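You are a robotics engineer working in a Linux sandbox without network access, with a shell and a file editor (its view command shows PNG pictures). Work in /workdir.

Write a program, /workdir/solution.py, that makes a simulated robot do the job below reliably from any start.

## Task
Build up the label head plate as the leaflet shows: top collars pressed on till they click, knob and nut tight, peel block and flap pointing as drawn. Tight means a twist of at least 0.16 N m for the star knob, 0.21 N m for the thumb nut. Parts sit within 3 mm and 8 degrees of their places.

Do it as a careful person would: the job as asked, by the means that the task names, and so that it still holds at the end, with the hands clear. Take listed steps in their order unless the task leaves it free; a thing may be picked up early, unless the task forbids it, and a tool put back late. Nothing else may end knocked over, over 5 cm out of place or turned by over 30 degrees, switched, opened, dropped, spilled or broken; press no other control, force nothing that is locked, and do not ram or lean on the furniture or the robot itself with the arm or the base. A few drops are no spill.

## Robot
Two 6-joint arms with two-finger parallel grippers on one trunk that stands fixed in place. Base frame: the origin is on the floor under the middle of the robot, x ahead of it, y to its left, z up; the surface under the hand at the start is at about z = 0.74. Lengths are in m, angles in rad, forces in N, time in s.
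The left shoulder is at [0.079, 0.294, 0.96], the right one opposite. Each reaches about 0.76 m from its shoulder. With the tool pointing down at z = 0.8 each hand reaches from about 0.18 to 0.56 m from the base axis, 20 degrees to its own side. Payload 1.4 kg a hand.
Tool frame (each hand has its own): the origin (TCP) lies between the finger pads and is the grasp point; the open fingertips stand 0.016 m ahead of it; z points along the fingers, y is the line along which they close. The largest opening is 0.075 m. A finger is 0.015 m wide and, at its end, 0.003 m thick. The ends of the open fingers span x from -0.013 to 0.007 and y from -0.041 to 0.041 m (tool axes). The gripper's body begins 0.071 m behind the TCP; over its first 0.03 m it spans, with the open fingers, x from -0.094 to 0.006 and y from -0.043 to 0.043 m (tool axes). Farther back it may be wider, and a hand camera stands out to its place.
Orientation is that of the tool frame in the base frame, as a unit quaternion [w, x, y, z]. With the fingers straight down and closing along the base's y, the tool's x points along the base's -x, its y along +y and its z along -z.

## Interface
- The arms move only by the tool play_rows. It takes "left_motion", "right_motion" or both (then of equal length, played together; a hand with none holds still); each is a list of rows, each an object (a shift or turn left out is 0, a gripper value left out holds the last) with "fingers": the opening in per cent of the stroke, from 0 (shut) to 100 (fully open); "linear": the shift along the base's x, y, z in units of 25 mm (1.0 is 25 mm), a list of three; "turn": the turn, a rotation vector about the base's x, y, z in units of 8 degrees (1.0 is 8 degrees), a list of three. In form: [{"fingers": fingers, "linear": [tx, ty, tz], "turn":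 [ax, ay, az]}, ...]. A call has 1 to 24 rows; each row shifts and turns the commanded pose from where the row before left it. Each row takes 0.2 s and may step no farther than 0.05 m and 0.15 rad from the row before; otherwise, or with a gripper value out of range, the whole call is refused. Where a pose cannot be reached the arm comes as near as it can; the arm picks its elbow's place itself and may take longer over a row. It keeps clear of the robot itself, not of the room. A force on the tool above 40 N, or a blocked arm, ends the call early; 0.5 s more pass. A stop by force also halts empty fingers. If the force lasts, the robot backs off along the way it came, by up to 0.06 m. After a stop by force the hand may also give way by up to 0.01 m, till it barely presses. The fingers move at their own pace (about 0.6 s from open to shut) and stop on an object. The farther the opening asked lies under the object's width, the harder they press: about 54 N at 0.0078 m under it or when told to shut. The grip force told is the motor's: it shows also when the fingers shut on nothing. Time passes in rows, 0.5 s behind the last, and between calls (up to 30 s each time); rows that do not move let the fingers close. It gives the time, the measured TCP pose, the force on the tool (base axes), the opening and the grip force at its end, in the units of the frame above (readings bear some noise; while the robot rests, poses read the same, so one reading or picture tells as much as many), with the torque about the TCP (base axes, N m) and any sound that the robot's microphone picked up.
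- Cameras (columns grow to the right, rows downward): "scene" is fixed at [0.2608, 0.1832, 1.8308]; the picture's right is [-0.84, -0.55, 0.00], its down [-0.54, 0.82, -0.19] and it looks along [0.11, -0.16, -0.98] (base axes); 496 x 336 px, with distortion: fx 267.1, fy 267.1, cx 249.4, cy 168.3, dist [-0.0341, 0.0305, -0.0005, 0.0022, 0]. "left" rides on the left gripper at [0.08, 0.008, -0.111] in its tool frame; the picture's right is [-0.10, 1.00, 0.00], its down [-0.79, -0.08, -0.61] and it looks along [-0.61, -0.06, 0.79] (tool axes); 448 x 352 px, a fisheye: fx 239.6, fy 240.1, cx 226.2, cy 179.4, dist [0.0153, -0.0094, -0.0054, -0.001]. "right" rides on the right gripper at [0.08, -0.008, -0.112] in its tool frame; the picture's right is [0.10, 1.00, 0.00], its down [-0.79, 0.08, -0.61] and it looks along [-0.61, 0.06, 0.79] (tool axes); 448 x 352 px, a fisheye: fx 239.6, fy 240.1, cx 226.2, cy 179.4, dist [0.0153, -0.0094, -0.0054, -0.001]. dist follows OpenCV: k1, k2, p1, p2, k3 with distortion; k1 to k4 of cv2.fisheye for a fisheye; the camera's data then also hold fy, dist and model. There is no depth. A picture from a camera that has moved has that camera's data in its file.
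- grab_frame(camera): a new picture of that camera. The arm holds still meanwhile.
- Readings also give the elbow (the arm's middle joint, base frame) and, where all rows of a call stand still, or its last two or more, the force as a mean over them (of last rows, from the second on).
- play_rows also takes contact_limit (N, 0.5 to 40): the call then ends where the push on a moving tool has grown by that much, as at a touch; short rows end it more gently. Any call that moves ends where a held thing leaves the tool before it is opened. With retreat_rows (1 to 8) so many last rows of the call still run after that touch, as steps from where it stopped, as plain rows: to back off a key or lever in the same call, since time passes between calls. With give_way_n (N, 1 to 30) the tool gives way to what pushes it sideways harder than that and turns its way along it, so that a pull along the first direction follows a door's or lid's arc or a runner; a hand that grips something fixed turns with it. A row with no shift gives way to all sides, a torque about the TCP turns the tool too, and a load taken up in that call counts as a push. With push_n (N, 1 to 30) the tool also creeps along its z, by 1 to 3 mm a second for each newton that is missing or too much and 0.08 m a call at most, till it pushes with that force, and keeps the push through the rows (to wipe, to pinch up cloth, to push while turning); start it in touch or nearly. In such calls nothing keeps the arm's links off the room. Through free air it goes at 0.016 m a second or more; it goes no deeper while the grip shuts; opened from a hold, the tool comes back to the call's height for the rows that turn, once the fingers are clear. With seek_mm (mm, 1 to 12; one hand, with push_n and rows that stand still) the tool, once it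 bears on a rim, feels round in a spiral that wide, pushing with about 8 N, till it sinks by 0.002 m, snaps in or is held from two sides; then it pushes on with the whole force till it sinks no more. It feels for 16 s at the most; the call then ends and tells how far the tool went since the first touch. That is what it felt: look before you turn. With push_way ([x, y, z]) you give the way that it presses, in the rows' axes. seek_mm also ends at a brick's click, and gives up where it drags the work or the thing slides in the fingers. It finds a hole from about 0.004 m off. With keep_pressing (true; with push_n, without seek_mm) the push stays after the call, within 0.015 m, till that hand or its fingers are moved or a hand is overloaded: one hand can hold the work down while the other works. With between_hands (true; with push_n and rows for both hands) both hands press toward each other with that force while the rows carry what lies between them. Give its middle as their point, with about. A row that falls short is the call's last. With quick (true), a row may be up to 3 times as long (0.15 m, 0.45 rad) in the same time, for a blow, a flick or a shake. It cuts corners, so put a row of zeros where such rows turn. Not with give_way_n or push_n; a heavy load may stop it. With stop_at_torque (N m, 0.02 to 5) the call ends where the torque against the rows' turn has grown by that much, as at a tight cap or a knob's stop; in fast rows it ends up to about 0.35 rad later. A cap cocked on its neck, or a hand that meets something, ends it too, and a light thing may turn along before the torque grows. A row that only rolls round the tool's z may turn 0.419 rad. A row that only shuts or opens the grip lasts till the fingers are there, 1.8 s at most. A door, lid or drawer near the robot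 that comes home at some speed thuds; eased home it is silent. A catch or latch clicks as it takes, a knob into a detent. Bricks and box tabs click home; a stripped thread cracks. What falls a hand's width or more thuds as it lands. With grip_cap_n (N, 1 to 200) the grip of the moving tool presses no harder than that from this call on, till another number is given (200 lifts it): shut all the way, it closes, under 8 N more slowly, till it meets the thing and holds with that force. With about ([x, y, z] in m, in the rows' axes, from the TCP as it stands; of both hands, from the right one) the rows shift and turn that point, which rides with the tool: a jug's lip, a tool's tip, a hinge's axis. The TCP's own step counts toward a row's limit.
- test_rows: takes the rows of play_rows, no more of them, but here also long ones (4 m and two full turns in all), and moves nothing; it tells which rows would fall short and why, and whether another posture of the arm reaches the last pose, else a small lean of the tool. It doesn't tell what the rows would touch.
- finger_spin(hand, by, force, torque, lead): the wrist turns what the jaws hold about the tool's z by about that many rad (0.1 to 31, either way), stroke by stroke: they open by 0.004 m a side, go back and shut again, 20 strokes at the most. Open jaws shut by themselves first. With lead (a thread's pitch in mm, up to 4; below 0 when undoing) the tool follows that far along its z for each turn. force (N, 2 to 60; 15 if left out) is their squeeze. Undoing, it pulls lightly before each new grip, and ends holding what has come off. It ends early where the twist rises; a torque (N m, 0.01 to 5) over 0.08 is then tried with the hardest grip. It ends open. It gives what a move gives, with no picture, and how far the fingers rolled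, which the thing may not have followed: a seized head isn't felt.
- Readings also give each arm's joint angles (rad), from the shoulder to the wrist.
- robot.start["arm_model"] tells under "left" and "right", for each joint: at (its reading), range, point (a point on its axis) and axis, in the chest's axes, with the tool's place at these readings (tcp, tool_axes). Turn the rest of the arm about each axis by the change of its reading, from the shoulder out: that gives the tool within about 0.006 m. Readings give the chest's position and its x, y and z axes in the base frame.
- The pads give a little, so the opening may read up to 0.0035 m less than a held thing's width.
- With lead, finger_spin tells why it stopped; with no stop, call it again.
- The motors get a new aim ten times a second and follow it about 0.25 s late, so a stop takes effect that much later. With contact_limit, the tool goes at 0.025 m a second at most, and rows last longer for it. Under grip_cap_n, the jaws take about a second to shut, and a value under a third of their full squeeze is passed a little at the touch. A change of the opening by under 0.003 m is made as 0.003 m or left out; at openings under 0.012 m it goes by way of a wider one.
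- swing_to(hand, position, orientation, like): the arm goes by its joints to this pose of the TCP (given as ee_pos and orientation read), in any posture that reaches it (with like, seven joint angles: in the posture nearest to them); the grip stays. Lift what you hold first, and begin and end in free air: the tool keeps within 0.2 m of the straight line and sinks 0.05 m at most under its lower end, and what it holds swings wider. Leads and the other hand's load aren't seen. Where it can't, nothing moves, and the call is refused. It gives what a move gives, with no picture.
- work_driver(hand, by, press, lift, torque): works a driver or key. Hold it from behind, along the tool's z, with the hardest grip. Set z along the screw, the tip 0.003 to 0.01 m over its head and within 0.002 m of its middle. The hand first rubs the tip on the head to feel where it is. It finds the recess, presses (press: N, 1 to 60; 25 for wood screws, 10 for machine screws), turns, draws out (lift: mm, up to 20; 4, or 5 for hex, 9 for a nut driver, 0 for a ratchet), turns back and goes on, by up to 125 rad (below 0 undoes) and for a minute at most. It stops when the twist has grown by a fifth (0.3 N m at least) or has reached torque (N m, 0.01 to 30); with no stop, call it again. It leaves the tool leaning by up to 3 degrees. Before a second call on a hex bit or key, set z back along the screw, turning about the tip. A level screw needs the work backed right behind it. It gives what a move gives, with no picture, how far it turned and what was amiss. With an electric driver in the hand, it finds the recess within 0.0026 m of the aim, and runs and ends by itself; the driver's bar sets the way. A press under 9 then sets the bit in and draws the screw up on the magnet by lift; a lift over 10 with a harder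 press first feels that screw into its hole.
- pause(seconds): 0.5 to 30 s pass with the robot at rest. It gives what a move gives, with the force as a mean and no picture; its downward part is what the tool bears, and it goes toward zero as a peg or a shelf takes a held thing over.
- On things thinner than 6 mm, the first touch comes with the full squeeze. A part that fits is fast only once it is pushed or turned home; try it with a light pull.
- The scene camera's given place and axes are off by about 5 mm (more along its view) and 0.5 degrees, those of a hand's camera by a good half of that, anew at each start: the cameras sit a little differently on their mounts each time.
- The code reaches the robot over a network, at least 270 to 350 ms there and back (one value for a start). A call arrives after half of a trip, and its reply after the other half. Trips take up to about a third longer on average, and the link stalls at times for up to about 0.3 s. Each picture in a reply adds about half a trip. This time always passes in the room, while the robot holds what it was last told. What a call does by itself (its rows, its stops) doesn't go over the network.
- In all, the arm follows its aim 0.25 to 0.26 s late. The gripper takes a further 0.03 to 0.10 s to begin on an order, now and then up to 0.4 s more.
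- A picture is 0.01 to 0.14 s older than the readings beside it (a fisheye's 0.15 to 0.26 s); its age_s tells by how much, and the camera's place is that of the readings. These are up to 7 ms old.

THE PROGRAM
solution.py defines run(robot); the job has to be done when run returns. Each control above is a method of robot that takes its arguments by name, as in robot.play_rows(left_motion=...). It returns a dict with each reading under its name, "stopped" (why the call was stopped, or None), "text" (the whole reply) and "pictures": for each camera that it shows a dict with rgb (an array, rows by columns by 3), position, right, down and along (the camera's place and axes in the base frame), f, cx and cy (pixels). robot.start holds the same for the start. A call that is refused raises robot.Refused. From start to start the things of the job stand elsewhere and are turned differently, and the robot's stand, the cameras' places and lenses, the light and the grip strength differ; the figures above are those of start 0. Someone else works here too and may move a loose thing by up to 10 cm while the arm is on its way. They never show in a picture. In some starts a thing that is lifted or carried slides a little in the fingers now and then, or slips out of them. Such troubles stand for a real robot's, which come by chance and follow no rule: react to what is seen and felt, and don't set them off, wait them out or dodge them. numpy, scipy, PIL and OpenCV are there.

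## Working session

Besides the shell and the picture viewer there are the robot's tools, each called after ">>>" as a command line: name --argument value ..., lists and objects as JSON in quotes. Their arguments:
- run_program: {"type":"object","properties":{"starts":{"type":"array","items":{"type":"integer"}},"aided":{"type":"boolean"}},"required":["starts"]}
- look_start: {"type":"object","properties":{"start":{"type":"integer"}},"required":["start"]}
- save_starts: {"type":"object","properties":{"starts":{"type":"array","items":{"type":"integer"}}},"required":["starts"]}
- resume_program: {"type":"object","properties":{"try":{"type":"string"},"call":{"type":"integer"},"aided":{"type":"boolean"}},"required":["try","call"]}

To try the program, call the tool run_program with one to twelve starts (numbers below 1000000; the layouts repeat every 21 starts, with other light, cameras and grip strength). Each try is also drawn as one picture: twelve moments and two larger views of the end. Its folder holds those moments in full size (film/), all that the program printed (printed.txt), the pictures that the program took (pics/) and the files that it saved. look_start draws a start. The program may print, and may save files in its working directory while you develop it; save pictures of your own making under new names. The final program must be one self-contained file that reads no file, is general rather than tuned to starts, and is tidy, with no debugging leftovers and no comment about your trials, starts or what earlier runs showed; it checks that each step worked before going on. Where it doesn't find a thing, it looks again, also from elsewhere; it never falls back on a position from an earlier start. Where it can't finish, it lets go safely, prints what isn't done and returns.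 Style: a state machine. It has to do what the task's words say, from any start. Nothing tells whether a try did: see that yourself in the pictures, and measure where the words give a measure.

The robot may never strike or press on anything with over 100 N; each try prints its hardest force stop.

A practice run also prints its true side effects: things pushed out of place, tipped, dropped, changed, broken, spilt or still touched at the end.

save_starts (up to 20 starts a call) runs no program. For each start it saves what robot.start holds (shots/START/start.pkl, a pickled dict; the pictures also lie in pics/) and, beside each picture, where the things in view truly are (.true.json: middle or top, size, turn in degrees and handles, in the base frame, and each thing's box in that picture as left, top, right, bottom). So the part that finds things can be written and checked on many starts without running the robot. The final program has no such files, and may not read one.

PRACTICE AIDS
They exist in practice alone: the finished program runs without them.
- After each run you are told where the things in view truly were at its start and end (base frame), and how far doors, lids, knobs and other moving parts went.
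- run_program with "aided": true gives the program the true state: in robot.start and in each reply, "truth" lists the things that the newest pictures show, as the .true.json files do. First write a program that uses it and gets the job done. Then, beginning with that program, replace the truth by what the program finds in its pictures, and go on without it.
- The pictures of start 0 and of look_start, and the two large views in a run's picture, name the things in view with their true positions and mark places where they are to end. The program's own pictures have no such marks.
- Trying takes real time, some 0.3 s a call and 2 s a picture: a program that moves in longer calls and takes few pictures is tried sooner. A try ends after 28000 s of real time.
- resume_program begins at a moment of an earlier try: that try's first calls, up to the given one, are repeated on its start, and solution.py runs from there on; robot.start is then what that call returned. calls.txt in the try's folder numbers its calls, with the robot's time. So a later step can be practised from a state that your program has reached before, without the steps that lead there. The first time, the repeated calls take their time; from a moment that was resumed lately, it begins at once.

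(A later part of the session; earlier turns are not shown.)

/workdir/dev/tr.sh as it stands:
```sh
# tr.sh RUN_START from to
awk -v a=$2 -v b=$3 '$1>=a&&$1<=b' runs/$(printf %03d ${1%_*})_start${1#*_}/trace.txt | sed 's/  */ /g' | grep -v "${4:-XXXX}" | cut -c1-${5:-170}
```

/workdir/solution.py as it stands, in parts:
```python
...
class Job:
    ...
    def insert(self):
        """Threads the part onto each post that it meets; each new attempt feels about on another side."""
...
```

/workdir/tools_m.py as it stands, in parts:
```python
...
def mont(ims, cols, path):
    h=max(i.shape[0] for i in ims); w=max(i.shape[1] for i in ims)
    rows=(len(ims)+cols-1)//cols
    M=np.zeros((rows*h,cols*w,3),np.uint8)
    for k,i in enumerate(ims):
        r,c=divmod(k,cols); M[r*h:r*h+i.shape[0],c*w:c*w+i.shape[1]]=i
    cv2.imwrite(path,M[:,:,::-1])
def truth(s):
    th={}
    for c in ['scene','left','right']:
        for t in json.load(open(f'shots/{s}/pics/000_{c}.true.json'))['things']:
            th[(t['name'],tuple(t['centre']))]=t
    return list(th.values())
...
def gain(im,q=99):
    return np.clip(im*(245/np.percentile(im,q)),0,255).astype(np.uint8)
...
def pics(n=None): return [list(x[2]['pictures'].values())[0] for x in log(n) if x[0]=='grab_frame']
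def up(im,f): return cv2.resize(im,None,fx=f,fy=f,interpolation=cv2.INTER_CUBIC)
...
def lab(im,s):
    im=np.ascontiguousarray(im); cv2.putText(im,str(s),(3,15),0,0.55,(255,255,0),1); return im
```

View /workdir/tmp/a.png

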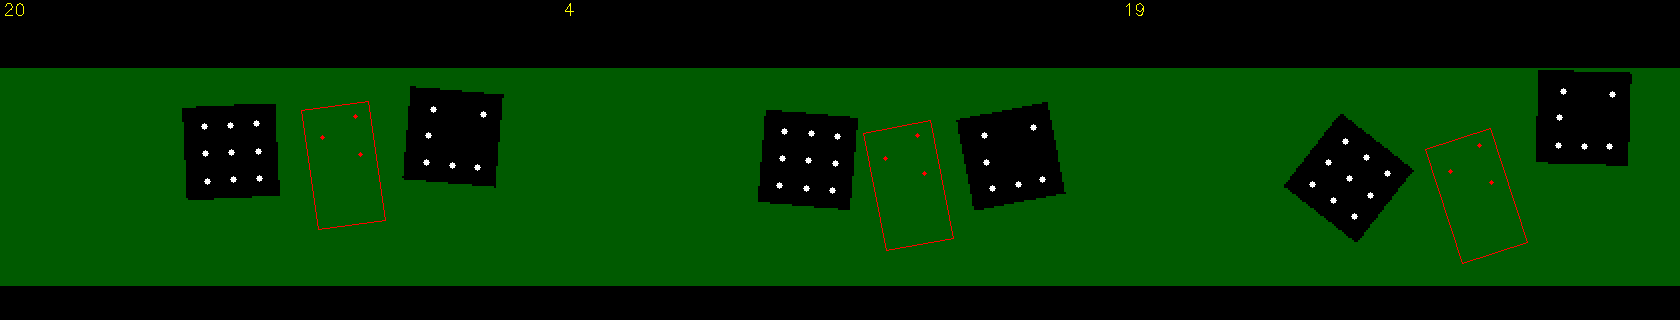

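>>> run_program --starts '[41,42,46,61]'

```text
start 41: the program ran to its end; ended at 1899 s after 838 calls; force stops 0; side effects: none; picture: runs/042_start41/film.png
truly, at the start (base frame, m): label head plate middle [0.436, -0.159, 0.774], turned -172.0 degrees; flat collar middle [0.397, 0.182, 0.75], turned -87.0 degrees; guide roller middle [0.465, 0.186, 0.757], turned -87.0 degrees; flat collar middle [0.4, 0.117, 0.75], turned -87.0 degrees; guide roller middle [0.468, 0.12, 0.757], turned -87.0 degrees; flat collar middle [0.404, 0.051, 0.75], turned -87.0 degrees; guide roller middle [0.472, 0.054, 0.757], turned -87.0 degrees; drive roller middle [0.443, -0.366, 0.761], turned -95.0 degrees; clamp disc middle [0.437, -0.431, 0.748], turned -95.0 degrees; peel block middle [0.508, -0.407, 0.753], turned -95.0 degrees; wipe-down flap middle [0.574, -0.404, 0.757], turned -95.0 degrees; clip-on collar middle [0.533, 0.19, 0.753], turned 3.0 degrees; clip-on collar middle [0.536, 0.124, 0.753], turned 3.0 degrees; clip-on collar middle [0.54, 0.058, 0.753], turned 3.0 degrees; star knob middle [0.432, -0.493, 0.753], turned -5.0 degrees; thumb nut middle [0.563, -0.509, 0.752], turned -5.0 degrees
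truly, at the end (base frame, m): label head plate middle [0.435, -0.159, 0.774], turned -172.0 degrees; flat collar middle [0.507, -0.106, 0.761], turned -118.0 degrees; guide roller middle [0.463, -0.201, 0.78], turned -144.0 degrees; flat collar middle [0.558, -0.188, 0.761], turned -130.0 degrees; flat collar middle [0.463, -0.201, 0.761], turned -130.0 degrees; drive roller middle [0.349, -0.213, 0.772], turned -83.0 degrees; clamp disc middle [0.349, -0.212, 0.793], turned -74.0 degrees; peel block middle [0.397, -0.119, 0.764], turned -172.0 degrees; wipe-down flap middle [0.294, -0.133, 0.768], turned -172.0 degrees; clip-on collar middle [0.463, -0.201, 0.803], turned -60.0 degrees; clip-on collar middle [0.506, -0.107, 0.803], turned -82.0 degrees; clip-on collar middle [0.558, -0.188, 0.803], turned -37.0 degrees; star knob middle [0.349, -0.213, 0.808], turned 88.0 degrees; thumb nut middle [0.379, -0.122, 0.781], turned 64.0 degrees; drive parts tray middle [0.503, -0.434, 0.746], turned -95.0 degrees
calls 839 pics 353 t 1898.5 real 2121

start 42: the program ran to its end; ended at 2248 s after 915 calls; force stops 0; side effects: none; picture: runs/042_start42/film.png
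truly, at the start (base frame, m): label head plate middle [0.523, 0.032, 0.774], turned -94.0 degrees; flat collar middle [0.472, 0.449, 0.75], turned -114.0 degrees; guide roller middle [0.534, 0.421, 0.757], turned -114.0 degrees; flat collar middle [0.445, 0.388, 0.75], turned -114.0 degrees; guide roller middle [0.507, 0.36, 0.757], turned -114.0 degrees; flat collar middle [0.418, 0.328, 0.75], turned -114.0 degrees; guide roller middle [0.48, 0.3, 0.757], turned -114.0 degrees; drive roller middle [0.523, -0.222, 0.761], turned -99.0 degrees; clamp disc middle [0.513, -0.287, 0.748], turned -99.0 degrees; peel block middle [0.585, -0.268, 0.753], turned -99.0 degrees; wipe-down flap middle [0.651, -0.269, 0.757], turned -99.0 degrees; clip-on collar middle [0.596, 0.392, 0.753], turned -24.0 degrees; clip-on collar middle [0.569, 0.332, 0.753], turned -24.0 degrees; clip-on collar middle [0.542, 0.272, 0.753], turned -24.0 degrees; star knob middle [0.503, -0.348, 0.753], turned -9.0 degrees; thumb nut middle [0.632, -0.373, 0.752], turned -9.0 degrees
truly, at the end (base frame, m): label head plate middle [0.364, -0.014, 0.774], turned -96.0 degrees; flat collar middle [0.331, 0.068, 0.761], turned -172.0 degrees; flat collar middle [0.423, 0.098, 0.761], turned -163.0 degrees; flat collar middle [0.413, 0.002, 0.761], turned -141.0 degrees; drive roller middle [0.396, -0.11, 0.772], turned -99.0 degrees; clamp disc middle [0.396, -0.11, 0.793], turned -114.0 degrees; peel block middle [0.317, -0.041, 0.764], turned -96.0 degrees; wipe-down flap middle [0.305, -0.144, 0.768], turned -97.0 degrees; clip-on collar middle [0.412, 0.002, 0.803], turned -72.0 degrees; clip-on collar middle [0.331, 0.068, 0.803], turned -72.0 degrees; clip-on collar middle [0.423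, 0.098, 0.803], turned -101.0 degrees; star knob middle [0.396, -0.11, 0.808], turned 40.0 degrees; thumb nut middle [0.315, -0.059, 0.781], turned 65.0 degrees; roller tray middle [0.507, 0.36, 0.746], turned -114.0 degrees
calls 916 pics 374 t 2247.9 real 2351

start 46: the program ran to its end; ended at 1825 s after 783 calls; force stops 0; side effects: none; picture: runs/042_start46/film.png
truly, at the start (base frame, m): label head plate middle [0.386, -0.171, 0.774], turned -169.0 degrees; flat collar middle [0.386, 0.15, 0.75], turned -95.0 degrees; guide roller middle [0.454, 0.144, 0.757], turned -95.0 degrees; flat collar middle [0.38, 0.084, 0.75], turned -95.0 degrees; guide roller middle [0.448, 0.078, 0.757], turned -95.0 degrees; flat collar middle [0.374, 0.018, 0.75], turned -95.0 degrees; guide roller middle [0.442, 0.012, 0.757], turned -95.0 degrees; drive roller middle [0.378, -0.38, 0.761], turned -79.0 degrees; clamp disc middle [0.39, -0.445, 0.748], turned -79.0 degrees; peel block middle [0.451, -0.402, 0.753], turned -79.0 degrees; wipe-down flap middle [0.514, -0.38, 0.757], turned -79.0 degrees; clip-on collar middle [0.522, 0.138, 0.753], turned -5.0 degrees; clip-on collar middle [0.516, 0.072, 0.753], turned -5.0 degrees; clip-on collar middle [0.51, 0.006, 0.753], turned -5.0 degrees; star knob middle [0.402, -0.506, 0.753], turned 11.0 degrees; thumb nut middle [0.532, -0.484, 0.752], turned 11.0 degrees
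truly, at the end (base frame, m): label head plate middle [0.406, -0.196, 0.774], turned -179.0 degrees; flat collar middle [0.429, -0.242, 0.761], turned -142.0 degrees; flat collar middle [0.525, -0.24, 0.761], turned -133.0 degrees; guide roller middle [0.429, -0.242, 0.78], turned -150.0 degrees; flat collar middle [0.483, -0.153, 0.761], turned -122.0 degrees; guide roller middle [0.525, -0.24, 0.78], turned -132.0 degrees; drive roller middle [0.315, -0.24, 0.772], turned -91.0 degrees; clamp disc middle [0.315, -0.24, 0.793], turned -30.0 degrees; peel block middle [0.374, -0.153, 0.764], turned -179.0 degrees; wipe-down flap middle [0.269, -0.155, 0.768], turned -179.0 degrees; clip-on collar middle [0.429, -0.242, 0.803], turned -35.0 degrees; clip-on collar middle [0.483, -0.153, 0.803], turned -23.0 degrees; clip-on collar middle [0.525, -0.24, 0.803], turned -35.0 degrees; star knob middle [0.315, -0.24, 0.808], turned 100.0 degrees; thumb nut middle [0.355, -0.153, 0.781], turned 87.0 degrees; drive parts tray middle [0.454, -0.428, 0.746], turned -79.0 degrees
calls 784 pics 333 t 1825.1 real 2041

start 61: the program ran to its end; ended at 2001 s after 876 calls; force stops 0; side effects: none; picture: runs/042_start61/film.png
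truly, at the start (base frame, m): label head plate middle [0.359, -0.191, 0.774], turned -162.0 degrees; flat collar middle [0.389, 0.219, 0.75], turned -128.0 degrees; guide roller middle [0.443, 0.178, 0.757], turned -128.0 degrees; flat collar middle [0.349, 0.167, 0.75], turned -128.0 degrees; guide roller middle [0.403, 0.126, 0.757], turned -128.0 degrees; flat collar middle [0.308, 0.115, 0.75], turned -128.0 degrees; guide roller middle [0.362, 0.073, 0.757], turned -128.0 degrees; drive roller middle [0.487, -0.396, 0.761], turned -92.0 degrees; clamp disc middle [0.485, -0.462, 0.748], turned -92.0 degrees; peel block middle [0.554, -0.433, 0.753], turned -92.0 degrees; wipe-down flap middle [0.62, -0.427, 0.757], turned -92.0 degrees; clip-on collar middle [0.497, 0.136, 0.753], turned -38.0 degrees; clip-on collar middle [0.456, 0.084, 0.753], turned -38.0 degrees; clip-on collar middle [0.416, 0.032, 0.753], turned -38.0 degrees; star knob middle [0.483, -0.524, 0.753], turned -2.0 degrees; thumb nut middle [0.615, -0.532, 0.752], turned -2.0 degrees
truly, at the end (base frame, m): label head plate middle [0.411, -0.219, 0.774], turned -179.0 degrees; flat collar middle [0.434, -0.264, 0.761], turned 161.0 degrees; flat collar middle [0.488, -0.175, 0.761], turned -138.0 degrees; guide roller middle [0.433, -0.264, 0.78], turned -144.0 degrees; flat collar middle [0.53, -0.263, 0.761], turned 166.0 degrees; guide roller middle [0.529, -0.263, 0.78], turned -173.0 degrees; drive roller middle [0.32, -0.262, 0.772], turned -89.0 degrees; clamp disc middle [0.319, -0.261, 0.793], turned -32.0 degrees; peel block middle [0.379, -0.175, 0.764], turned -179.0 degrees; wipe-down flap middle [0.275, -0.177, 0.768], turned -179.0 degrees; clip-on collar middle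 [0.434, -0.264, 0.803], turned -77.0 degrees; clip-on collar middle [0.488, -0.175, 0.803], turned -67.0 degrees; clip-on collar middle [0.53, -0.263, 0.803], turned -37.0 degrees; star knob middle [0.32, -0.262, 0.808], turned 102.0 degrees; thumb nut middle [0.36, -0.175, 0.781], turned 68.0 degrees; drive parts tray middle [0.551, -0.46, 0.746], turned -92.0 degrees
calls 877 pics 378 t 2001.0 real 2222
```

```bash
cd /workdir; python dev/sum.py 42; cat runs/042_start41/printed.txt; ls runs/042_start41; grep -h -E "tighten|press " runs/042_start4[126]/trace.txt runs/042_start61/trace.txt | cut -c1-110 | tail -50
```

```text
042_start41 [find_plate arrange] flat @78[pick2 lift] flat @110[lift insert4] flat @164[lift] guide@193[lift] guide@222[lift] guide@251[lift] clip-@281[lift] clip-@315[pick2 lift2 carry2 insert4 seat2 press2 !337:stopped in row 12 (left hand): the arm was blocked; the comm set_down] clip-@396[pick2 lift2 carry2 set_down] drive@449[lift] clamp@481[lift] star @505[lift turn12] peel @639[lift] thumb@667[lift turn12] flap@806[lift]
042_start42 [find_plate2 calibrate2 arrange2] flat @134[lift] flat @156[lift] flat @179[lift] guide@202[lift] guide@223[lift] guide@247[lift] clip-@274[lift] clip-@305[lift] clip-@333[lift] drive@362[lift insert4] clamp@413[lift] star @435[lift turn12] peel @564[pick2 lift2 set_down search] thumb@638[search2 pick2 lift turn12] flap@834[pick2 search lift insert2]
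042_start46 [find_plate2 calibrate2 arrange2] flat @138[lift] flat @170[lift] flat @198[lift] guide@227[lift] guide@255[lift] guide@284[lift] clip-@310[lift] clip-@341[lift] clip-@376[lift] drive@412[lift] clamp@439[lift] star @463[lift turn12] peel @592[lift] thumb@619[lift turn12] flap@754[lift]
042_start61 [find_plate2 calibrate2 arrange2] flat @145[lift] flat @178[lift] flat @208[lift insert4] guide@263[lift] guide@292[lift] guide@323[lift] clip-@351[lift] clip-@381[lift] clip-@416[lift insert2] drive@459[lift] clamp@489[lift] star @516[lift turn12] peel @654[lift] thumb@682[lift turn12] flap@823[pick2 lift2 carry2 set_down]
calls 839 pics 353 t 1898.5 real 2121
calls.txt
film
film.png
fits.pkl
log.pkl
pics
printed.txt
snaps.pkl
solution.py
trace.txt
 310  637   press 1.0 at[-0.2  0.2 38.5] lean0.1 yaw-0.1 gap20.4 F[3.8 0.6 1.4] M-0.03
 337  702   press 0.0 at[-1.6  1.5 41. ] lean0.5 yaw0.1 gap20.7 F[ 0.3 -0.5  1.6] M0.01
 391  819   press 1.0 at[-0.9  0.7 39.2] lean0.4 yaw-0.2 gap20.2 F[10.3  5.1  0.7] M0.00
 445  937   press 1.0 at[ 0.3  0.4 38.6] lean0.3 yaw-0.1 gap20.4 F[-5.3 -1.3  0.8] M0.00
 634 1403   tighten 0.57 at[-0.5  1.3 43.7] lean0.4 yaw3.3 gap34.2 F[-1.8 -1.1  0.4] M0.57
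 801 1830   tighten 0.56 at[-0.9  1.3 19.1] lean0.4 yaw5.2 gap26.3 F[-2.  -1.3 -0.1] M0.56
 301  682   press 1.0 at[ 0.4  1.1 37.7] lean0.4 yaw-0.1 gap20.9 F[ 3.8 -2.2  2.3] M-0.02
 330  741   press 1.0 at[ 1.2  0.7 37.8] lean0.3 yaw-0.3 gap20.9 F[-1.8  1.7  2.7] M0.00
 359  802   press 1.0 at[ 0.8  0.9 38.6] lean0.0 yaw-0.0 gap20.9 F[-2.3  2.3  2.2] M-0.02
 559 1327   tighten 0.61 at[ 0.7  1.1 44.9] lean0.4 yaw3.6 gap34.3 F[-0.3 -0.6 -0.2] M0.61
 829 2054   tighten 0.45 at[ 0.2  0.4 17. ] lean1.1 yaw3.4 gap26.9 F[ 0.5 -0.1 -1. ] M0.37
 337  728   press 1.0 at[-0.6 -0.3 38.3] lean0.3 yaw0.2 gap20.3 F[1.4 1.2 3.3] M-0.02
 371  793   press 1.0 at[ 1.  -2.6 38.6] lean0.4 yaw0.3 gap20.1 F[1.2 0.1 2. ] M0.03
 407  862   press 1.0 at[ 2.1 -1.6 38.9] lean0.2 yaw0.2 gap20.3 F[-2.1 -1.6  3.5] M0.03
 587 1328   tighten 0.56 at[ 1.7  1.8 42.6] lean0.4 yaw3.3 gap34.4 F[-0.1  0.2  0.8] M0.56
 749 1757   tighten 0.5 at[ 0.1  0.7 16.4] lean0.2 yaw4.7 gap26.0 F[-0.3 -0.7  0.2] M0.50
 377  802   press 1.0 at[-0.1 -1.9 38. ] lean0.1 yaw0.4 gap20.7 F[-13.7  -1.9   0.3] M0.08
 411  866   press 1.0 at[ 0.7 -0.5 38.5] lean0.4 yaw-0.7 gap20.5 F[-4.2 -1.4  1. ] M0.04
 454  950   press 1.0 at[ 1.5  1.2 38.9] lean0.3 yaw-0.1 gap20.7 F[-1.6  1.3  4.7] M-0.03
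 649 1447   tighten 0.61 at[-2.1  1.6 42.8] lean0.7 yaw3.6 gap34.3 F[-1.2  0.1  0.9] M0.61
 818 1891   tighten 0.51 at[-0.   2.2 18.2] lean1.4 yaw4.5 gap26.5 F[-1.1  0.3  0. ] M0.51
```

View /workdir/runs/042_start41/film.png

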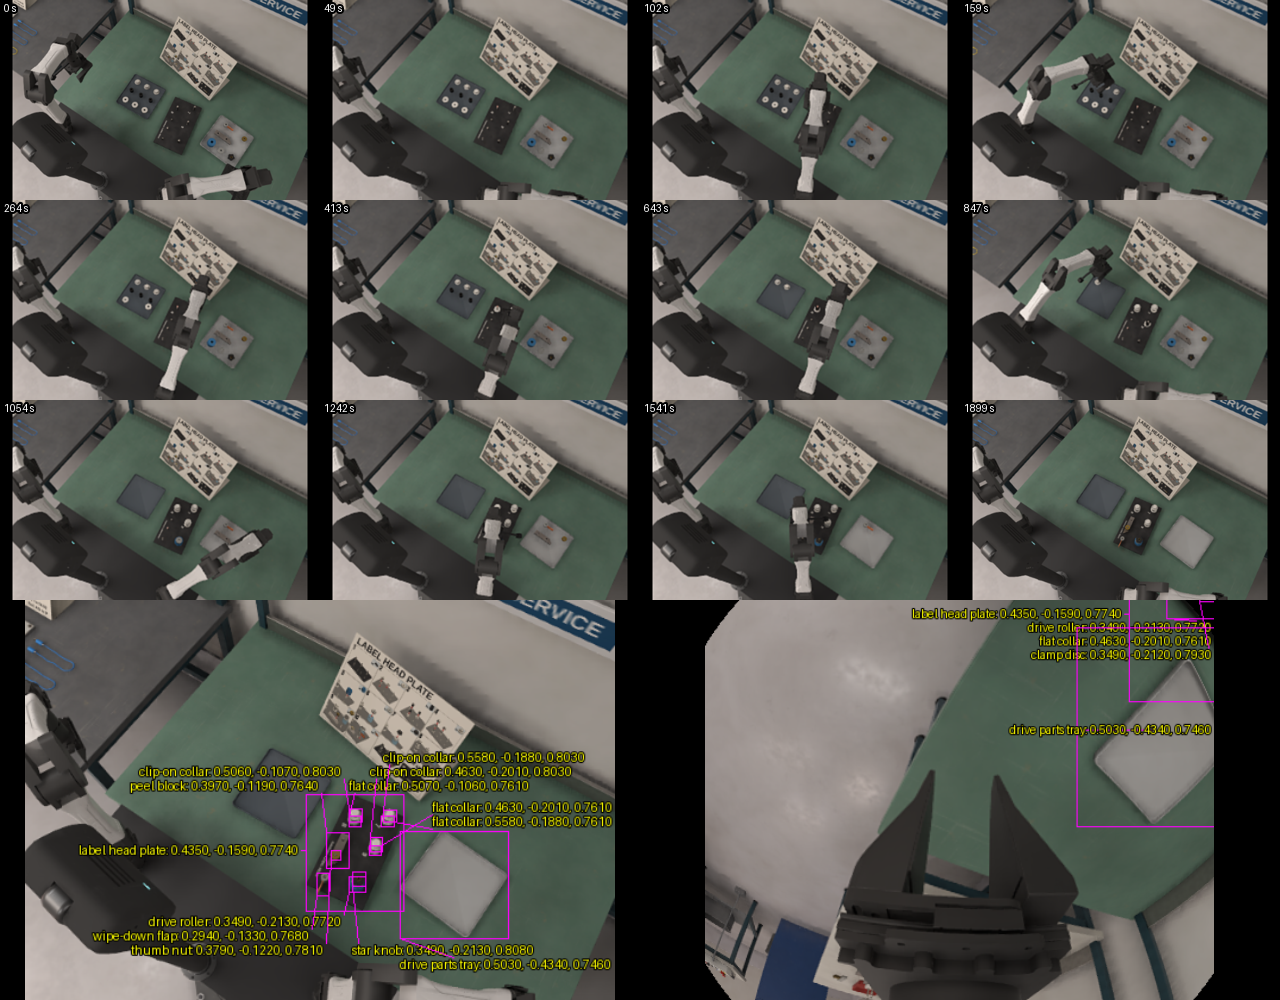

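```bash
cd /workdir && for s in 41 42 46 61; do echo $s $(grep -c "heard" runs/042_start$s/trace.txt) $(grep "heard" runs/042_start$s/trace.txt | awk '{print $1":"$4$5}' | tr '\n' ' '); done; sh dev/tr.sh 42_41 313 396 'stock|see' 150 | head -60
```

```text
41 3 309:snap 390:snap 444:snap
42 3 300:snap 329:snap 358:snap
46 3 336:snap 370:snap 406:snap
61 3 376:snap 410:snap 453:snap
 313 643 VERIFY clip-on collar 1 
 315 643 see r plate T n55 q1.00 s1.0 
 315 643 sits True n122 q0.89 s0.6 c0.2 share 1.00 z1.5 
 315 643 CHOOSE clip-on collar 1 
 315 643 PICK clip-on collar 1 left tilt38 roll0 swing-0 [531.5 128.1 744. ]
 320 663 see l plate T n67 q0.97 s1.2 
 320 663 stock clar clar drer clsc stob peck thut flap
 322 667 see l plate T n60(66) q0.97 s1.5 | clip- T n122 q0.93 s1.4 c0.3 
 324 670 see l plate F n42(64) q0.81 s0.8 | clip- T n122 q0.72 s4.4 c0.8/n122 q0.83 s0.7 c0.8 
 325 672 close True gap20.7 [ 1.1 0. 12.3]
 325 672 LIFT clip-on collar 1 
 327 675 see l plate T n67 q0.99 s1.6 | clip- T n93 q0.76 s2.0 c0.6/n93 q0.76 s1.7 c0.6 
 327 675 CARRY clip-on collar 1 
 329 680 see l plate T n82 q1.00 s1.5 | clip- T n93 q0.69 s0.5 c0.4/n92 q0.69 s0.3 c0.3 
 329 680 INSERT clip-on collar 1 
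 331 684 see l plate T n80 q0.99 s1.0 | clip- T n92 q0.76 s0.4 c0.4/n92 q0.78 s0.2 c0.4 
 333 687 see l plate T n80 q0.99 s0.7 | clip- T n91 q0.78 s0.4 c0.4/n91 q0.78 s0.3 c0.4 
 333 687 hover at[ 0.9 -1.6 58.8] lean0.3 yaw0.1 gap20.7 F[-1.7 1.9 0.2] M-0.03
 335 696 wriggle at[-0.4 0.3 39.5] lean0.3 yaw-0.1 gap20.7 F[ 1. -0.3 3.9] M-0.01
 335 696 SEAT clip-on collar 1 
 335 696 PRESS clip-on collar 1 
 337 702 STOPPED stopped in row 12 (left hand): the arm was blocked; the commanded pose is now the measured one
 337 702 press 0.0 at[-1.6 1.5 41. ] lean0.5 yaw0.1 gap20.7 F[ 0.3 -0.5 1.6] M0.01
 338 705 SET_DOWN clip-on collar 1 
 341 711 see l plate T n113(124) q0.96 s1.7 | clip- T n91 q0.79 s0.5 c0.4/n92 q0.74 s0.2 c0.4 
 344 719 CHOOSE clip-on collar 2 
 344 719 PICK clip-on collar 2 right tilt8 roll0 swing0 [301.6 -27.6 740. ]
 350 739 see r plate T n83 q0.99 s1.2 
 350 739 stock clar clar drer clsc stob peck thut flap
 353 744 see r plate T n79 q0.99 s2.2 | clip- T n121 q0.61 s1.0 c0.3/n122 q0.61 s0.3 c0.3 
 356 748 see r plate T n76 q0.99 s1.4 | clip- T n120 q0.69 s0.8 c0.4/n120 q0.69 s0.3 c0.4 
 357 750 close True gap20.2 [-0.1 -0. 10.4]
 357 750 LIFT clip-on collar 2 
 360 753 see r plate T n84 q1.00 s0.5 | clip- T n79 q0.79 s0.8 c0.3/n79 q0.79 s0.3 c0.3 
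 360 753 CARRY clip-on collar 2 
 363 759 see r plate T n68 q1.00 s1.0 | clip- T n78 q0.83 s0.6 c0.1 
 363 759 INSERT clip-on collar 2 
 366 762 see r plate T n67 q1.00 s0.2 | clip- T n78 q0.77 s0.6 c0.1/n79 q0.76 s0.2 c0.1 
 369 766 see r plate T n67(71) q1.00 s0.4 | clip- T n78 q0.81 s0.4 c0.1 
 369 766 hover at[ 1.3 -0.5 56. ] lean0.1 yaw0.0 gap20.2 F[ 2.5 1.7 -0.1] M-0.04
 371 775 wriggle at[-2.8 0.1 52.1] lean1.0 yaw-0.0 gap20.2 F[-4.1 -0.5 6.7] M-0.04
 371 775 touches at[-2.8 0.1 52.3] lean1.0 yaw-0.0 gap20.2 F[-4.1 -0.5 6.7] M-0.04
 371 775 INSERT clip-on collar 3 
 374 778 see r plate T n67 q1.00 s0.3 | clip- T n78 q0.78 s0.4 c0.2/n79 q0.81 s0.3 c0.1 
 376 782 see r plate T n67 q1.00 s2.6 | clip- T n78 q0.74 s0.2 c0.1/n79 q0.71 s0.5 c0.1 
 376 782 hover at[ 1.7 1.1 55.7] lean0.7 yaw-0.1 gap20.2 F[ 3.8 -0.1 0.1] M0.01
 378 791 wriggle at[-2.7 -0.1 52.1] lean1.1 yaw-0.1 gap20.2 F[ 0.5 -0.1 5.8] M-0.01
 378 791 touches at[-2.7 -0.1 52.3] lean1.2 yaw-0.1 gap20.2 F[ 0.5 -0.1 5.8] M-0.01
 378 791 INSERT clip-on collar 4 
 381 794 see r plate T n68(72) q1.00 s1.8 | clip- T n78 q0.79 s0.2 c0.1/n79 q0.80 s0.3 c0.1 
 384 798 see r plate T n68 q1.00 s3.8 | clip- T n79 q0.82 s0.3 c0.1 
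 384 798 hover at[ 1.4 0.6 60.5] lean0.2 yaw-0.1 gap20.2 F[ 1.9 0.8 -0.3] M0.01
 386 807 wriggle at[ 0.3 0.3 39.5] lean0.4 yaw0.0 gap20.2 F[1.3 1.2 3.5] M0.02
 386 807 SEAT clip-on collar 2 
 386 807 PRESS clip-on collar 2 
 390 817 heard snap
 391 819 press 1.0 at[-0.9 0.7 39.2] lean0.4 yaw-0.2 gap20.2 F[10.3 5.1 0.7] M0.00
 391 819 RELEASE clip-on collar 1 
 394 824 VERIFY clip-on collar 1 
 396 824 see r plate T n85 q1.00 s2.0 
```

```bash
cd /workdir && sh dev/tr.sh 42_42 564 730 'stock' 170 | head -90; sh dev/tr.sh 42_42 815 880 'stock' 170 | head -50
```

```text
 564 1333 see r plate T n141 q0.99 s1.8 
 564 1333 sits True n80 q0.80 s0.9 c0.4 share 1.00 z1.0 
 564 1333 CHOOSE peel block 1 
 564 1333 PICK peel block 1 right tilt16 roll-10 swing78 [ 595. -237.1 744. ]
 567 1339 see r plate T n57(68) q1.00 s1.5 
 570 1345 see r plate T n38(55) q0.97 s0.5 | peel T n157 q0.66 s3.4 c0.2/n157 q0.74 s1.0 c0.1 
 573 1349 see r plate T n30(48) q0.97 s0.5 | peel T n157 q0.57 s2.7 c0.3/n157 q0.67 s0.6 c0.2 
 574 1351 close True gap23.8 [ 0.5 0. 10.9]
 574 1351 LIFT peel block 1 
 577 1354 see r plate T n53(73) q0.98 s1.1 | peel T n117 q0.76 s3.1 c0.8/n116 q0.79 s2.6 c0.8 
 577 1354 SET_DOWN peel block 1 
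 580 1360 see r plate T n65 q0.98 s1.4 | peel T n116 q0.67 s1.4 c0.5/n116 q0.62 s0.7 c0.6 
 584 1372 SEARCH peel block 1 
 590 1392 see l plate T n59 q1.00 s1.1 
 592 1398 see l plate T n41(49) q1.00 s0.8 
 596 1407 see l plate T n97(108) q0.97 s1.7 
 596 1407 strays 3 0.99[500.6 -53. 746.8] l0 0.99[500.6 -53. 746.8] l0
 601 1443 see r plate T n45 q1.00 s0.7 
 604 1448 see r plate T n118(135) q0.94 s1.8 
 608 1458 see r plate T n49 q1.00 s1.0 
 608 1458 strays 6 1.00[502.3 -52.1 748. ] l0 1.00[502.3 -52.1 748. ] l0
 608 1458 cpu 35
 608 1458 CHOOSE peel block 2 
 608 1458 PICK peel block 2 right tilt16 roll0 swing32 [519.6 -20.9 740. ]
 612 1487 see r plate T n64(70) q0.98 s1.9 
 615 1492 see r plate T n36(46) q0.92 s1.3 | peel T n157 q0.79 s1.2 c0.1/n157 q0.79 s0.4 c0.1 
 618 1496 see r plate F n16(37) q0.81 s1.0 | peel T n157 q0.75 s1.0 c0.1/n157 q0.74 s0.5 c0.2 
 619 1498 close True gap23.8 [-0.7 -0. 9.4]
 619 1498 LIFT peel block 2 
 622 1501 see r plate T n61(67) q1.00 s1.5 | peel T n117 q0.77 s0.5 c0.5/n117 q0.76 s0.4 c0.4 
 622 1501 CARRY peel block 1 
 625 1507 see r plate T n57 q1.00 s1.2 | peel T n117 q0.72 s0.8 c1.0/n117 q0.73 s0.7 c1.0 
 625 1507 INSERT peel block 1 
 628 1511 see r plate T n49 q1.00 s0.7 | peel T n116 q0.82 s0.5 c1.0 
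 631 1515 see r plate T n48 q1.00 s0.5 | peel T n117 q0.75 s0.5 c1.0/n117 q0.76 s0.2 c1.0 
 631 1515 hover at[-0.4 -0.2 39.7] lean0.2 yaw0.1 gap23.8 F[ 0.9 -1.1 -1.7] M-0.02
 632 1522 wriggle at[-0.4 -0.1 24.4] lean0.3 yaw0.2 gap23.8 F[ 0.5 0.4 -2.1] M0.01
 633 1527 wriggle at[-0.1 0.4 18.1] lean0.2 yaw0.5 gap23.8 F[ 0.5 -0.8 -1.1] M-0.01
 633 1527 SEAT peel block 1 
 634 1531 RELEASE peel block 1 
 636 1535 VERIFY peel block 1 
 638 1535 see r plate T n61(68) q1.00 s2.3 
 638 1535 sits True n110 q0.95 s1.3 c1.3 share 0.70 z0.9 
 638 1535 CHOOSE thumb nut 1 
 638 1535 SEARCH thumb nut 1 
 640 1541 see r plate T n109(119) q1.00 s1.5 
 640 1541 strays 1 
 643 1546 see r plate T n89 q1.00 s0.8 
 643 1546 strays 1 
 645 1552 see r plate T n109 q1.00 s1.8 
 645 1552 strays 1 
 648 1558 see r plate T n98 q1.00 s1.6 
 648 1558 strays 1 
 651 1564 see r plate T n72 q1.00 s0.6 
 651 1564 strays 1 
 654 1569 see r plate N n0 q0.00 s0.0 
 654 1569 strays 1 
 657 1575 see r plate N n0 q0.00 s0.0 
 657 1575 strays 1 
 661 1588 see l plate T n121(135) q1.00 s1.3 
 661 1588 strays 1 
 664 1594 see l plate T n92 q1.00 s0.7 
 664 1594 strays 1 
 667 1600 see l plate T n94 q1.00 s2.0 
 667 1600 strays 1 
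 669 1606 see l plate T n95 q1.00 s1.2 
 669 1606 strays 1 
 671 1611 see l plate T n54 q1.00 s0.7 
 671 1611 strays 1 
 673 1616 see l plate N n0 q0.00 s0.0 
 673 1616 strays 1 
 676 1622 see l plate N n0 q0.00 s0.0 
 676 1622 strays 1 
 676 1622 cpu 12
 676 1622 CHOOSE thumb nut 2 
 676 1622 SEARCH thumb nut 2 
 681 1635 see r plate T n112(119) q1.00 s0.7 
 681 1635 strays 1 
 684 1643 see r plate T n89 q1.00 s0.8 
 684 1643 strays 1 
 687 1651 see r plate T n106 q1.00 s2.1 
 687 1651 strays 1 
 689 1660 see r plate T n99 q1.00 s1.7 
 689 1660 strays 1 
 691 1667 see r plate T n73 q0.99 s0.8 
 691 1667 strays 1 
 694 1674 see r plate N n0 q0.00 s0.0 
 694 1674 strays 1 
 694 1674 cpu 17
 694 1674 CHOOSE thumb nut 3 
 815 2022 screw 3.12 at[ 0.2 0.5 17. ] lean0.7 yaw0.0 gap26.9 F[ 2.1 0.3 -0.7] M0.07
 815 2022 REGRIP thumb nut 12 
 820 2034 see r plate T n79(86) q1.00 s0.7 
 822 2039 TURN thumb nut 12 
 824 2047 screw 2.66 at[ 0.2 1.2 16.9] lean1.0 yaw0.2 gap26.9 F[1.3 0.4 0.7] M-0.05
 824 2047 TIGHTEN thumb nut 1 
 829 2054 tighten 0.45 at[ 0.2 0.4 17. ] lean1.1 yaw3.4 gap26.9 F[ 0.5 -0.1 -1. ] M0.37
 829 2054 RELEASE thumb nut 1 
 832 2060 VERIFY thumb nut 1 
 834 2060 see r plate T n125 q1.00 s1.2 
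 834 2060 sits True n63 q0.80 s0.3 c0.5 share 1.00 z0.0 
 834 2060 CHOOSE flap 1 
 834 2060 PICK flap 1 right tilt38 roll0 swing41 [ 660.8 -251.7 744. ]
 838 2069 see r plate N n3 q0.00 s0.0 
 841 2075 see r plate N n7 q0.00 s0.0 | flap F n120 q0.17 s1.3 c1.1/n120 q0.28 s2.0 c0.9 
 844 2078 see r plate N n0 q0.00 s0.0 | flap F n119 q0.24 s0.6 c0.9/n120 q0.44 s2.4 c0.9 
 846 2084 SEARCH flap 1 
 849 2088 see r plate N n0 q0.00 s0.0 
 852 2094 see r plate T n75(97) q0.96 s1.8 
 856 2104 see r plate N n0 q0.00 s0.0 
 856 2104 strays 3 0.72[ 656.1 -273.8 756. ] l0 0.72[ 656.1 -273.8 756. ] l0
 859 2121 see r plate N n0 q0.00 s0.0 
 862 2127 see r plate T n97(111) q0.95 s1.9 
 866 2137 see r plate N n0 q0.00 s0.0 
 866 2137 strays 6 0.74[ 656.3 -274.2 756.2] l0 0.74[ 656.3 -274.2 756.2] l0
 866 2137 cpu 24
 866 2137 CHOOSE flap 2 
 866 2137 PICK flap 2 right tilt38 roll0 swing29 [ 663.4 -255.8 744. ]
 870 2160 see r plate N n0 q0.00 s0.0 
 873 2166 see r plate N n0 q0.00 s0.0 | flap T n120 q0.72 s0.5 c0.9/n120 q0.77 s0.5 c0.9 
 876 2169 see r plate N n0 q0.00 s0.0 | flap T n119 q0.69 s0.9 c1.0/n119 q0.70 s0.5 c1.0 
 878 2174 close True gap20.6 [-0.3 0. 8.8]
 878 2174 LIFT flap 1 
```

```bash
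cd /workdir && python - <<'E'
import tools_m as M, json
print(sorted({t['name'] for s in range(21) for t in M.truth(s)}))
print([t for t in M.truth(20) if 'leaf' in t['name']])
E
ls runs | grep -E "^03[2-9]|^04" | tr '\n' ' '; grep -n "^def " tools_m.py; ls runs/042_start41/pics | head -5
```

```text
['clamp disc', 'clip-on collar', 'drive roller', 'flat collar', 'guide roller', 'label head plate', 'peel block', 'star knob', 'thumb nut', 'wipe-down flap']
[]
032_start0 033_start12 033_start14 033_start3 033_start6 034_start23 034_start24 034_start26 034_start39 035_start10 035_start2 035_start5 035_start9 036_start27 036_start28 036_start30 036_start31 036_start32 036_start34 036_start35 036_start75 037_start10 037_start2 037_start5 037_start9 038_start10 038_start2 038_start3 038_start5 039_start21 039_start22 039_start25 039_start29 039_start36 039_start37 039_start38 039_start40 040_start21 042_start41 042_start42 042_start46 042_start61 2:def load(s): return pickle.load(open(f'shots/{s}/start.pkl','rb'))
3:def mont(ims, cols, path):
10:def truth(s):
16:def ray(p,uv):
22:def onz(p,uv,z):
24:def proj(p,P):
37:def rect(p,o,ex,ey,w,h,res):
41:def gain(im,q=99):
44:def rundir(n=None):
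48:def log(n=None): return pickle.load(open(rundir(n)+'/log.pkl','rb'))
49:def pics(n=None): return [list(x[2]['pictures'].values())[0] for x in log(n) if x[0]=='grab_frame']
50:def up(im,f): return cv2.resize(im,None,fx=f,fy=f,interpolation=cv2.INTER_CUBIC)
51:def gam(im,g=0.6): return (255*(im/255.)**g).astype(np.uint8)
52:def lab(im,s):
000_left.json
000_left.png
000_right.json
000_right.png
000_scene.json
```

```bash
cd /workdir && cat > tmp/leaf.py <<'E'
import tools_m as M, numpy as np, cv2
runs=['33_12','36_34','36_35','39_36','39_37','39_38','34_39','39_40','42_41']
ims=[]
for r in runs:
    best=None
    for p in M.pics(r):
        im=np.asarray(p['rgb']); f=im.astype(np.float32)
        g=f.mean(2); t=np.median(g)
        # busy bright paper: bright, warm and finely textured
        tex=cv2.blur(np.abs(cv2.Laplacian(cv2.GaussianBlur(g,(0,0),.8),cv2.CV_32F)),(15,15))
        m=(cv2.blur(g,(15,15))>np.percentile(g,60))&(tex>0.035*cv2.blur(g,(15,15)))
        m=cv2.morphologyEx(np.uint8(m),cv2.MORPH_OPEN,np.ones((31,31),np.uint8))
        s=m[:200].sum()
        if best is None or s>best[0]: best=(s,im)
    ims.append(M.lab(M.up(M.gain(best[1])[:220],1.4),r))
M.mont(ims,3,'tmp/a.png')
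E
PYTHONPATH=. python tmp/leaf.py
```

```text
Traceback (most recent call last):
  File "/workdir/tmp/leaf.py", line 1, in <module>
    import tools_m as M, numpy as np, cv2
  File "/workdir/tools_m.py", line 1, in <module>
    import pickle, numpy as np, cv2, json
ModuleNotFoundError: No module named 'cv2'
```

View /workdir/tmp/a.png

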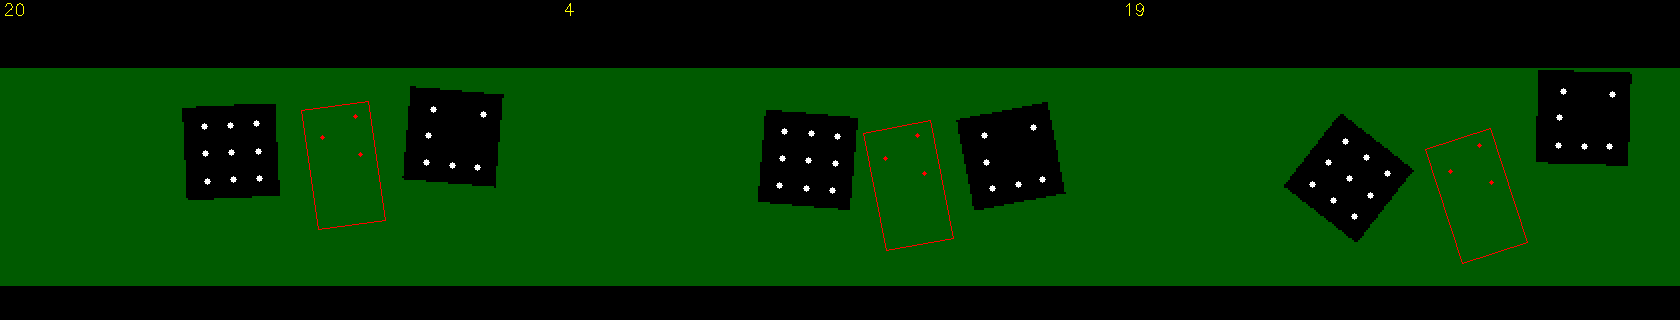

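```bash
cd /workdir && sed -i '1i import sys; sys.path.insert(0,"/workdir")' tmp/leaf.py && python tmp/leaf.py && echo ok
```

```text
ok
```

View /workdir/tmp/a.png

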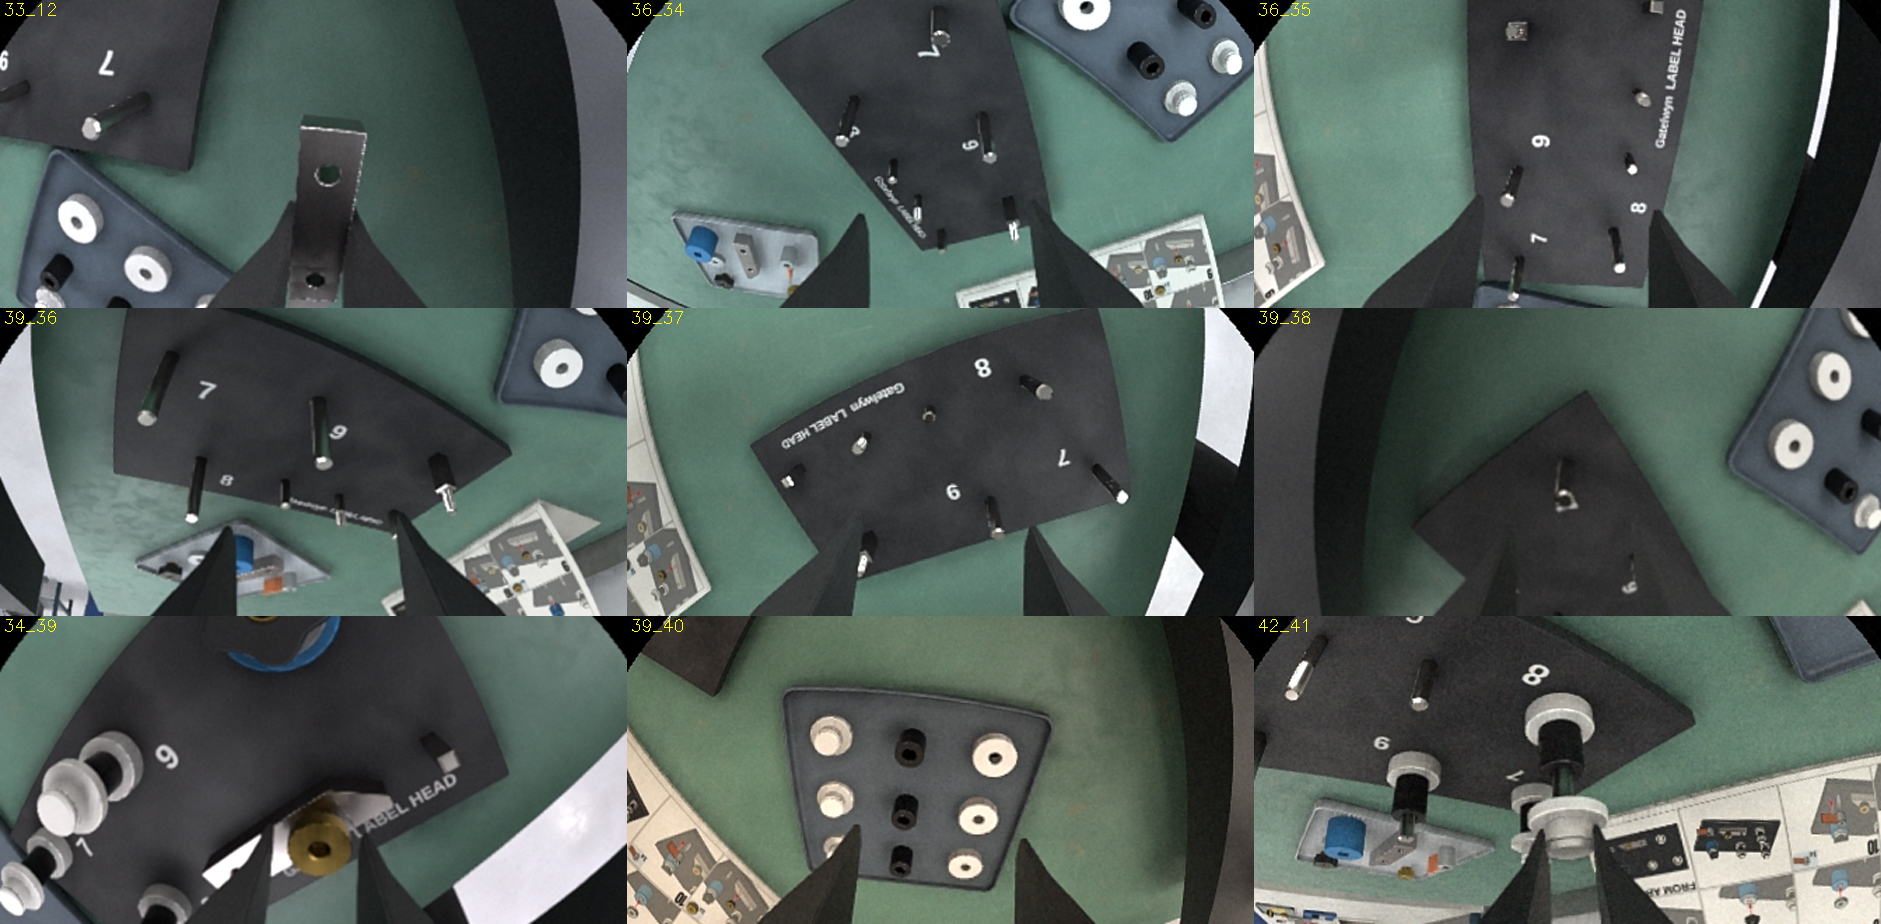

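```bash
cd /workdir && cat > tmp/leaf.py <<'E'
import sys; sys.path.insert(0,"/workdir")
import tools_m as M, numpy as np, cv2
runs=['42_42','33_12','36_34','36_35','39_36','39_37','39_38','34_39','39_40','42_41']
ims=[]
for r in runs:
    P=M.pics(r); best=None
    # the leaflet's place: where bright paper with print shows on a plane behind the plate
    Y,Z=np.meshgrid(np.arange(.6,-.6,-.004),np.arange(.95,.75,-.004))
    for p in P:
        if p['along'][0]<-0.1: continue
        im=np.asarray(p['rgb']); f=im.astype(np.float32); g=f.mean(2)
        tab=(2*f[...,1]-f[...,0]-f[...,2])>0.055*(f.sum(2)+20)
        if tab.sum()<500: continue
        t=np.median(g[tab]); b=cv2.blur(g,(21,21)); sd=np.sqrt(np.maximum(cv2.blur(g*g,(21,21))-b*b,0))
        hp=cv2.blur(np.abs(cv2.GaussianBlur(g,(0,0),1)-cv2.GaussianBlur(g,(0,0),3)),(21,21))
        m=(b>1.0*t)&(hp>0.035*b)&(cv2.blur(np.float32(tab),(21,21))<.05)
        s=cv2.morphologyEx(np.uint8(m),cv2.MORPH_OPEN,np.ones((25,25),np.uint8)).sum()
        if best is None or s>best[0]: best=(s,im)
    if best: ims.append(M.lab(M.gain(best[1])[::-1,::-1].copy(),r))
M.mont(ims,4,'tmp/a.png')
E
python tmp/leaf.py && echo ok; ls runs | grep 023 | head -2; sed -n 1,60p runs/023_start105/solution.py | grep -n -i -B2 -A8 leaf | head -40
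```

```text
ok
023_start105
023_start106
1:"""Builds up the label head plate in the order of its leaflet."""
2-
3-import math
4-
5-import cv2
6-import numpy as np
7-from scipy.ndimage import gaussian_filter1d
8-from scipy.spatial import ConvexHull
9-from scipy.spatial.transform import Rotation
```

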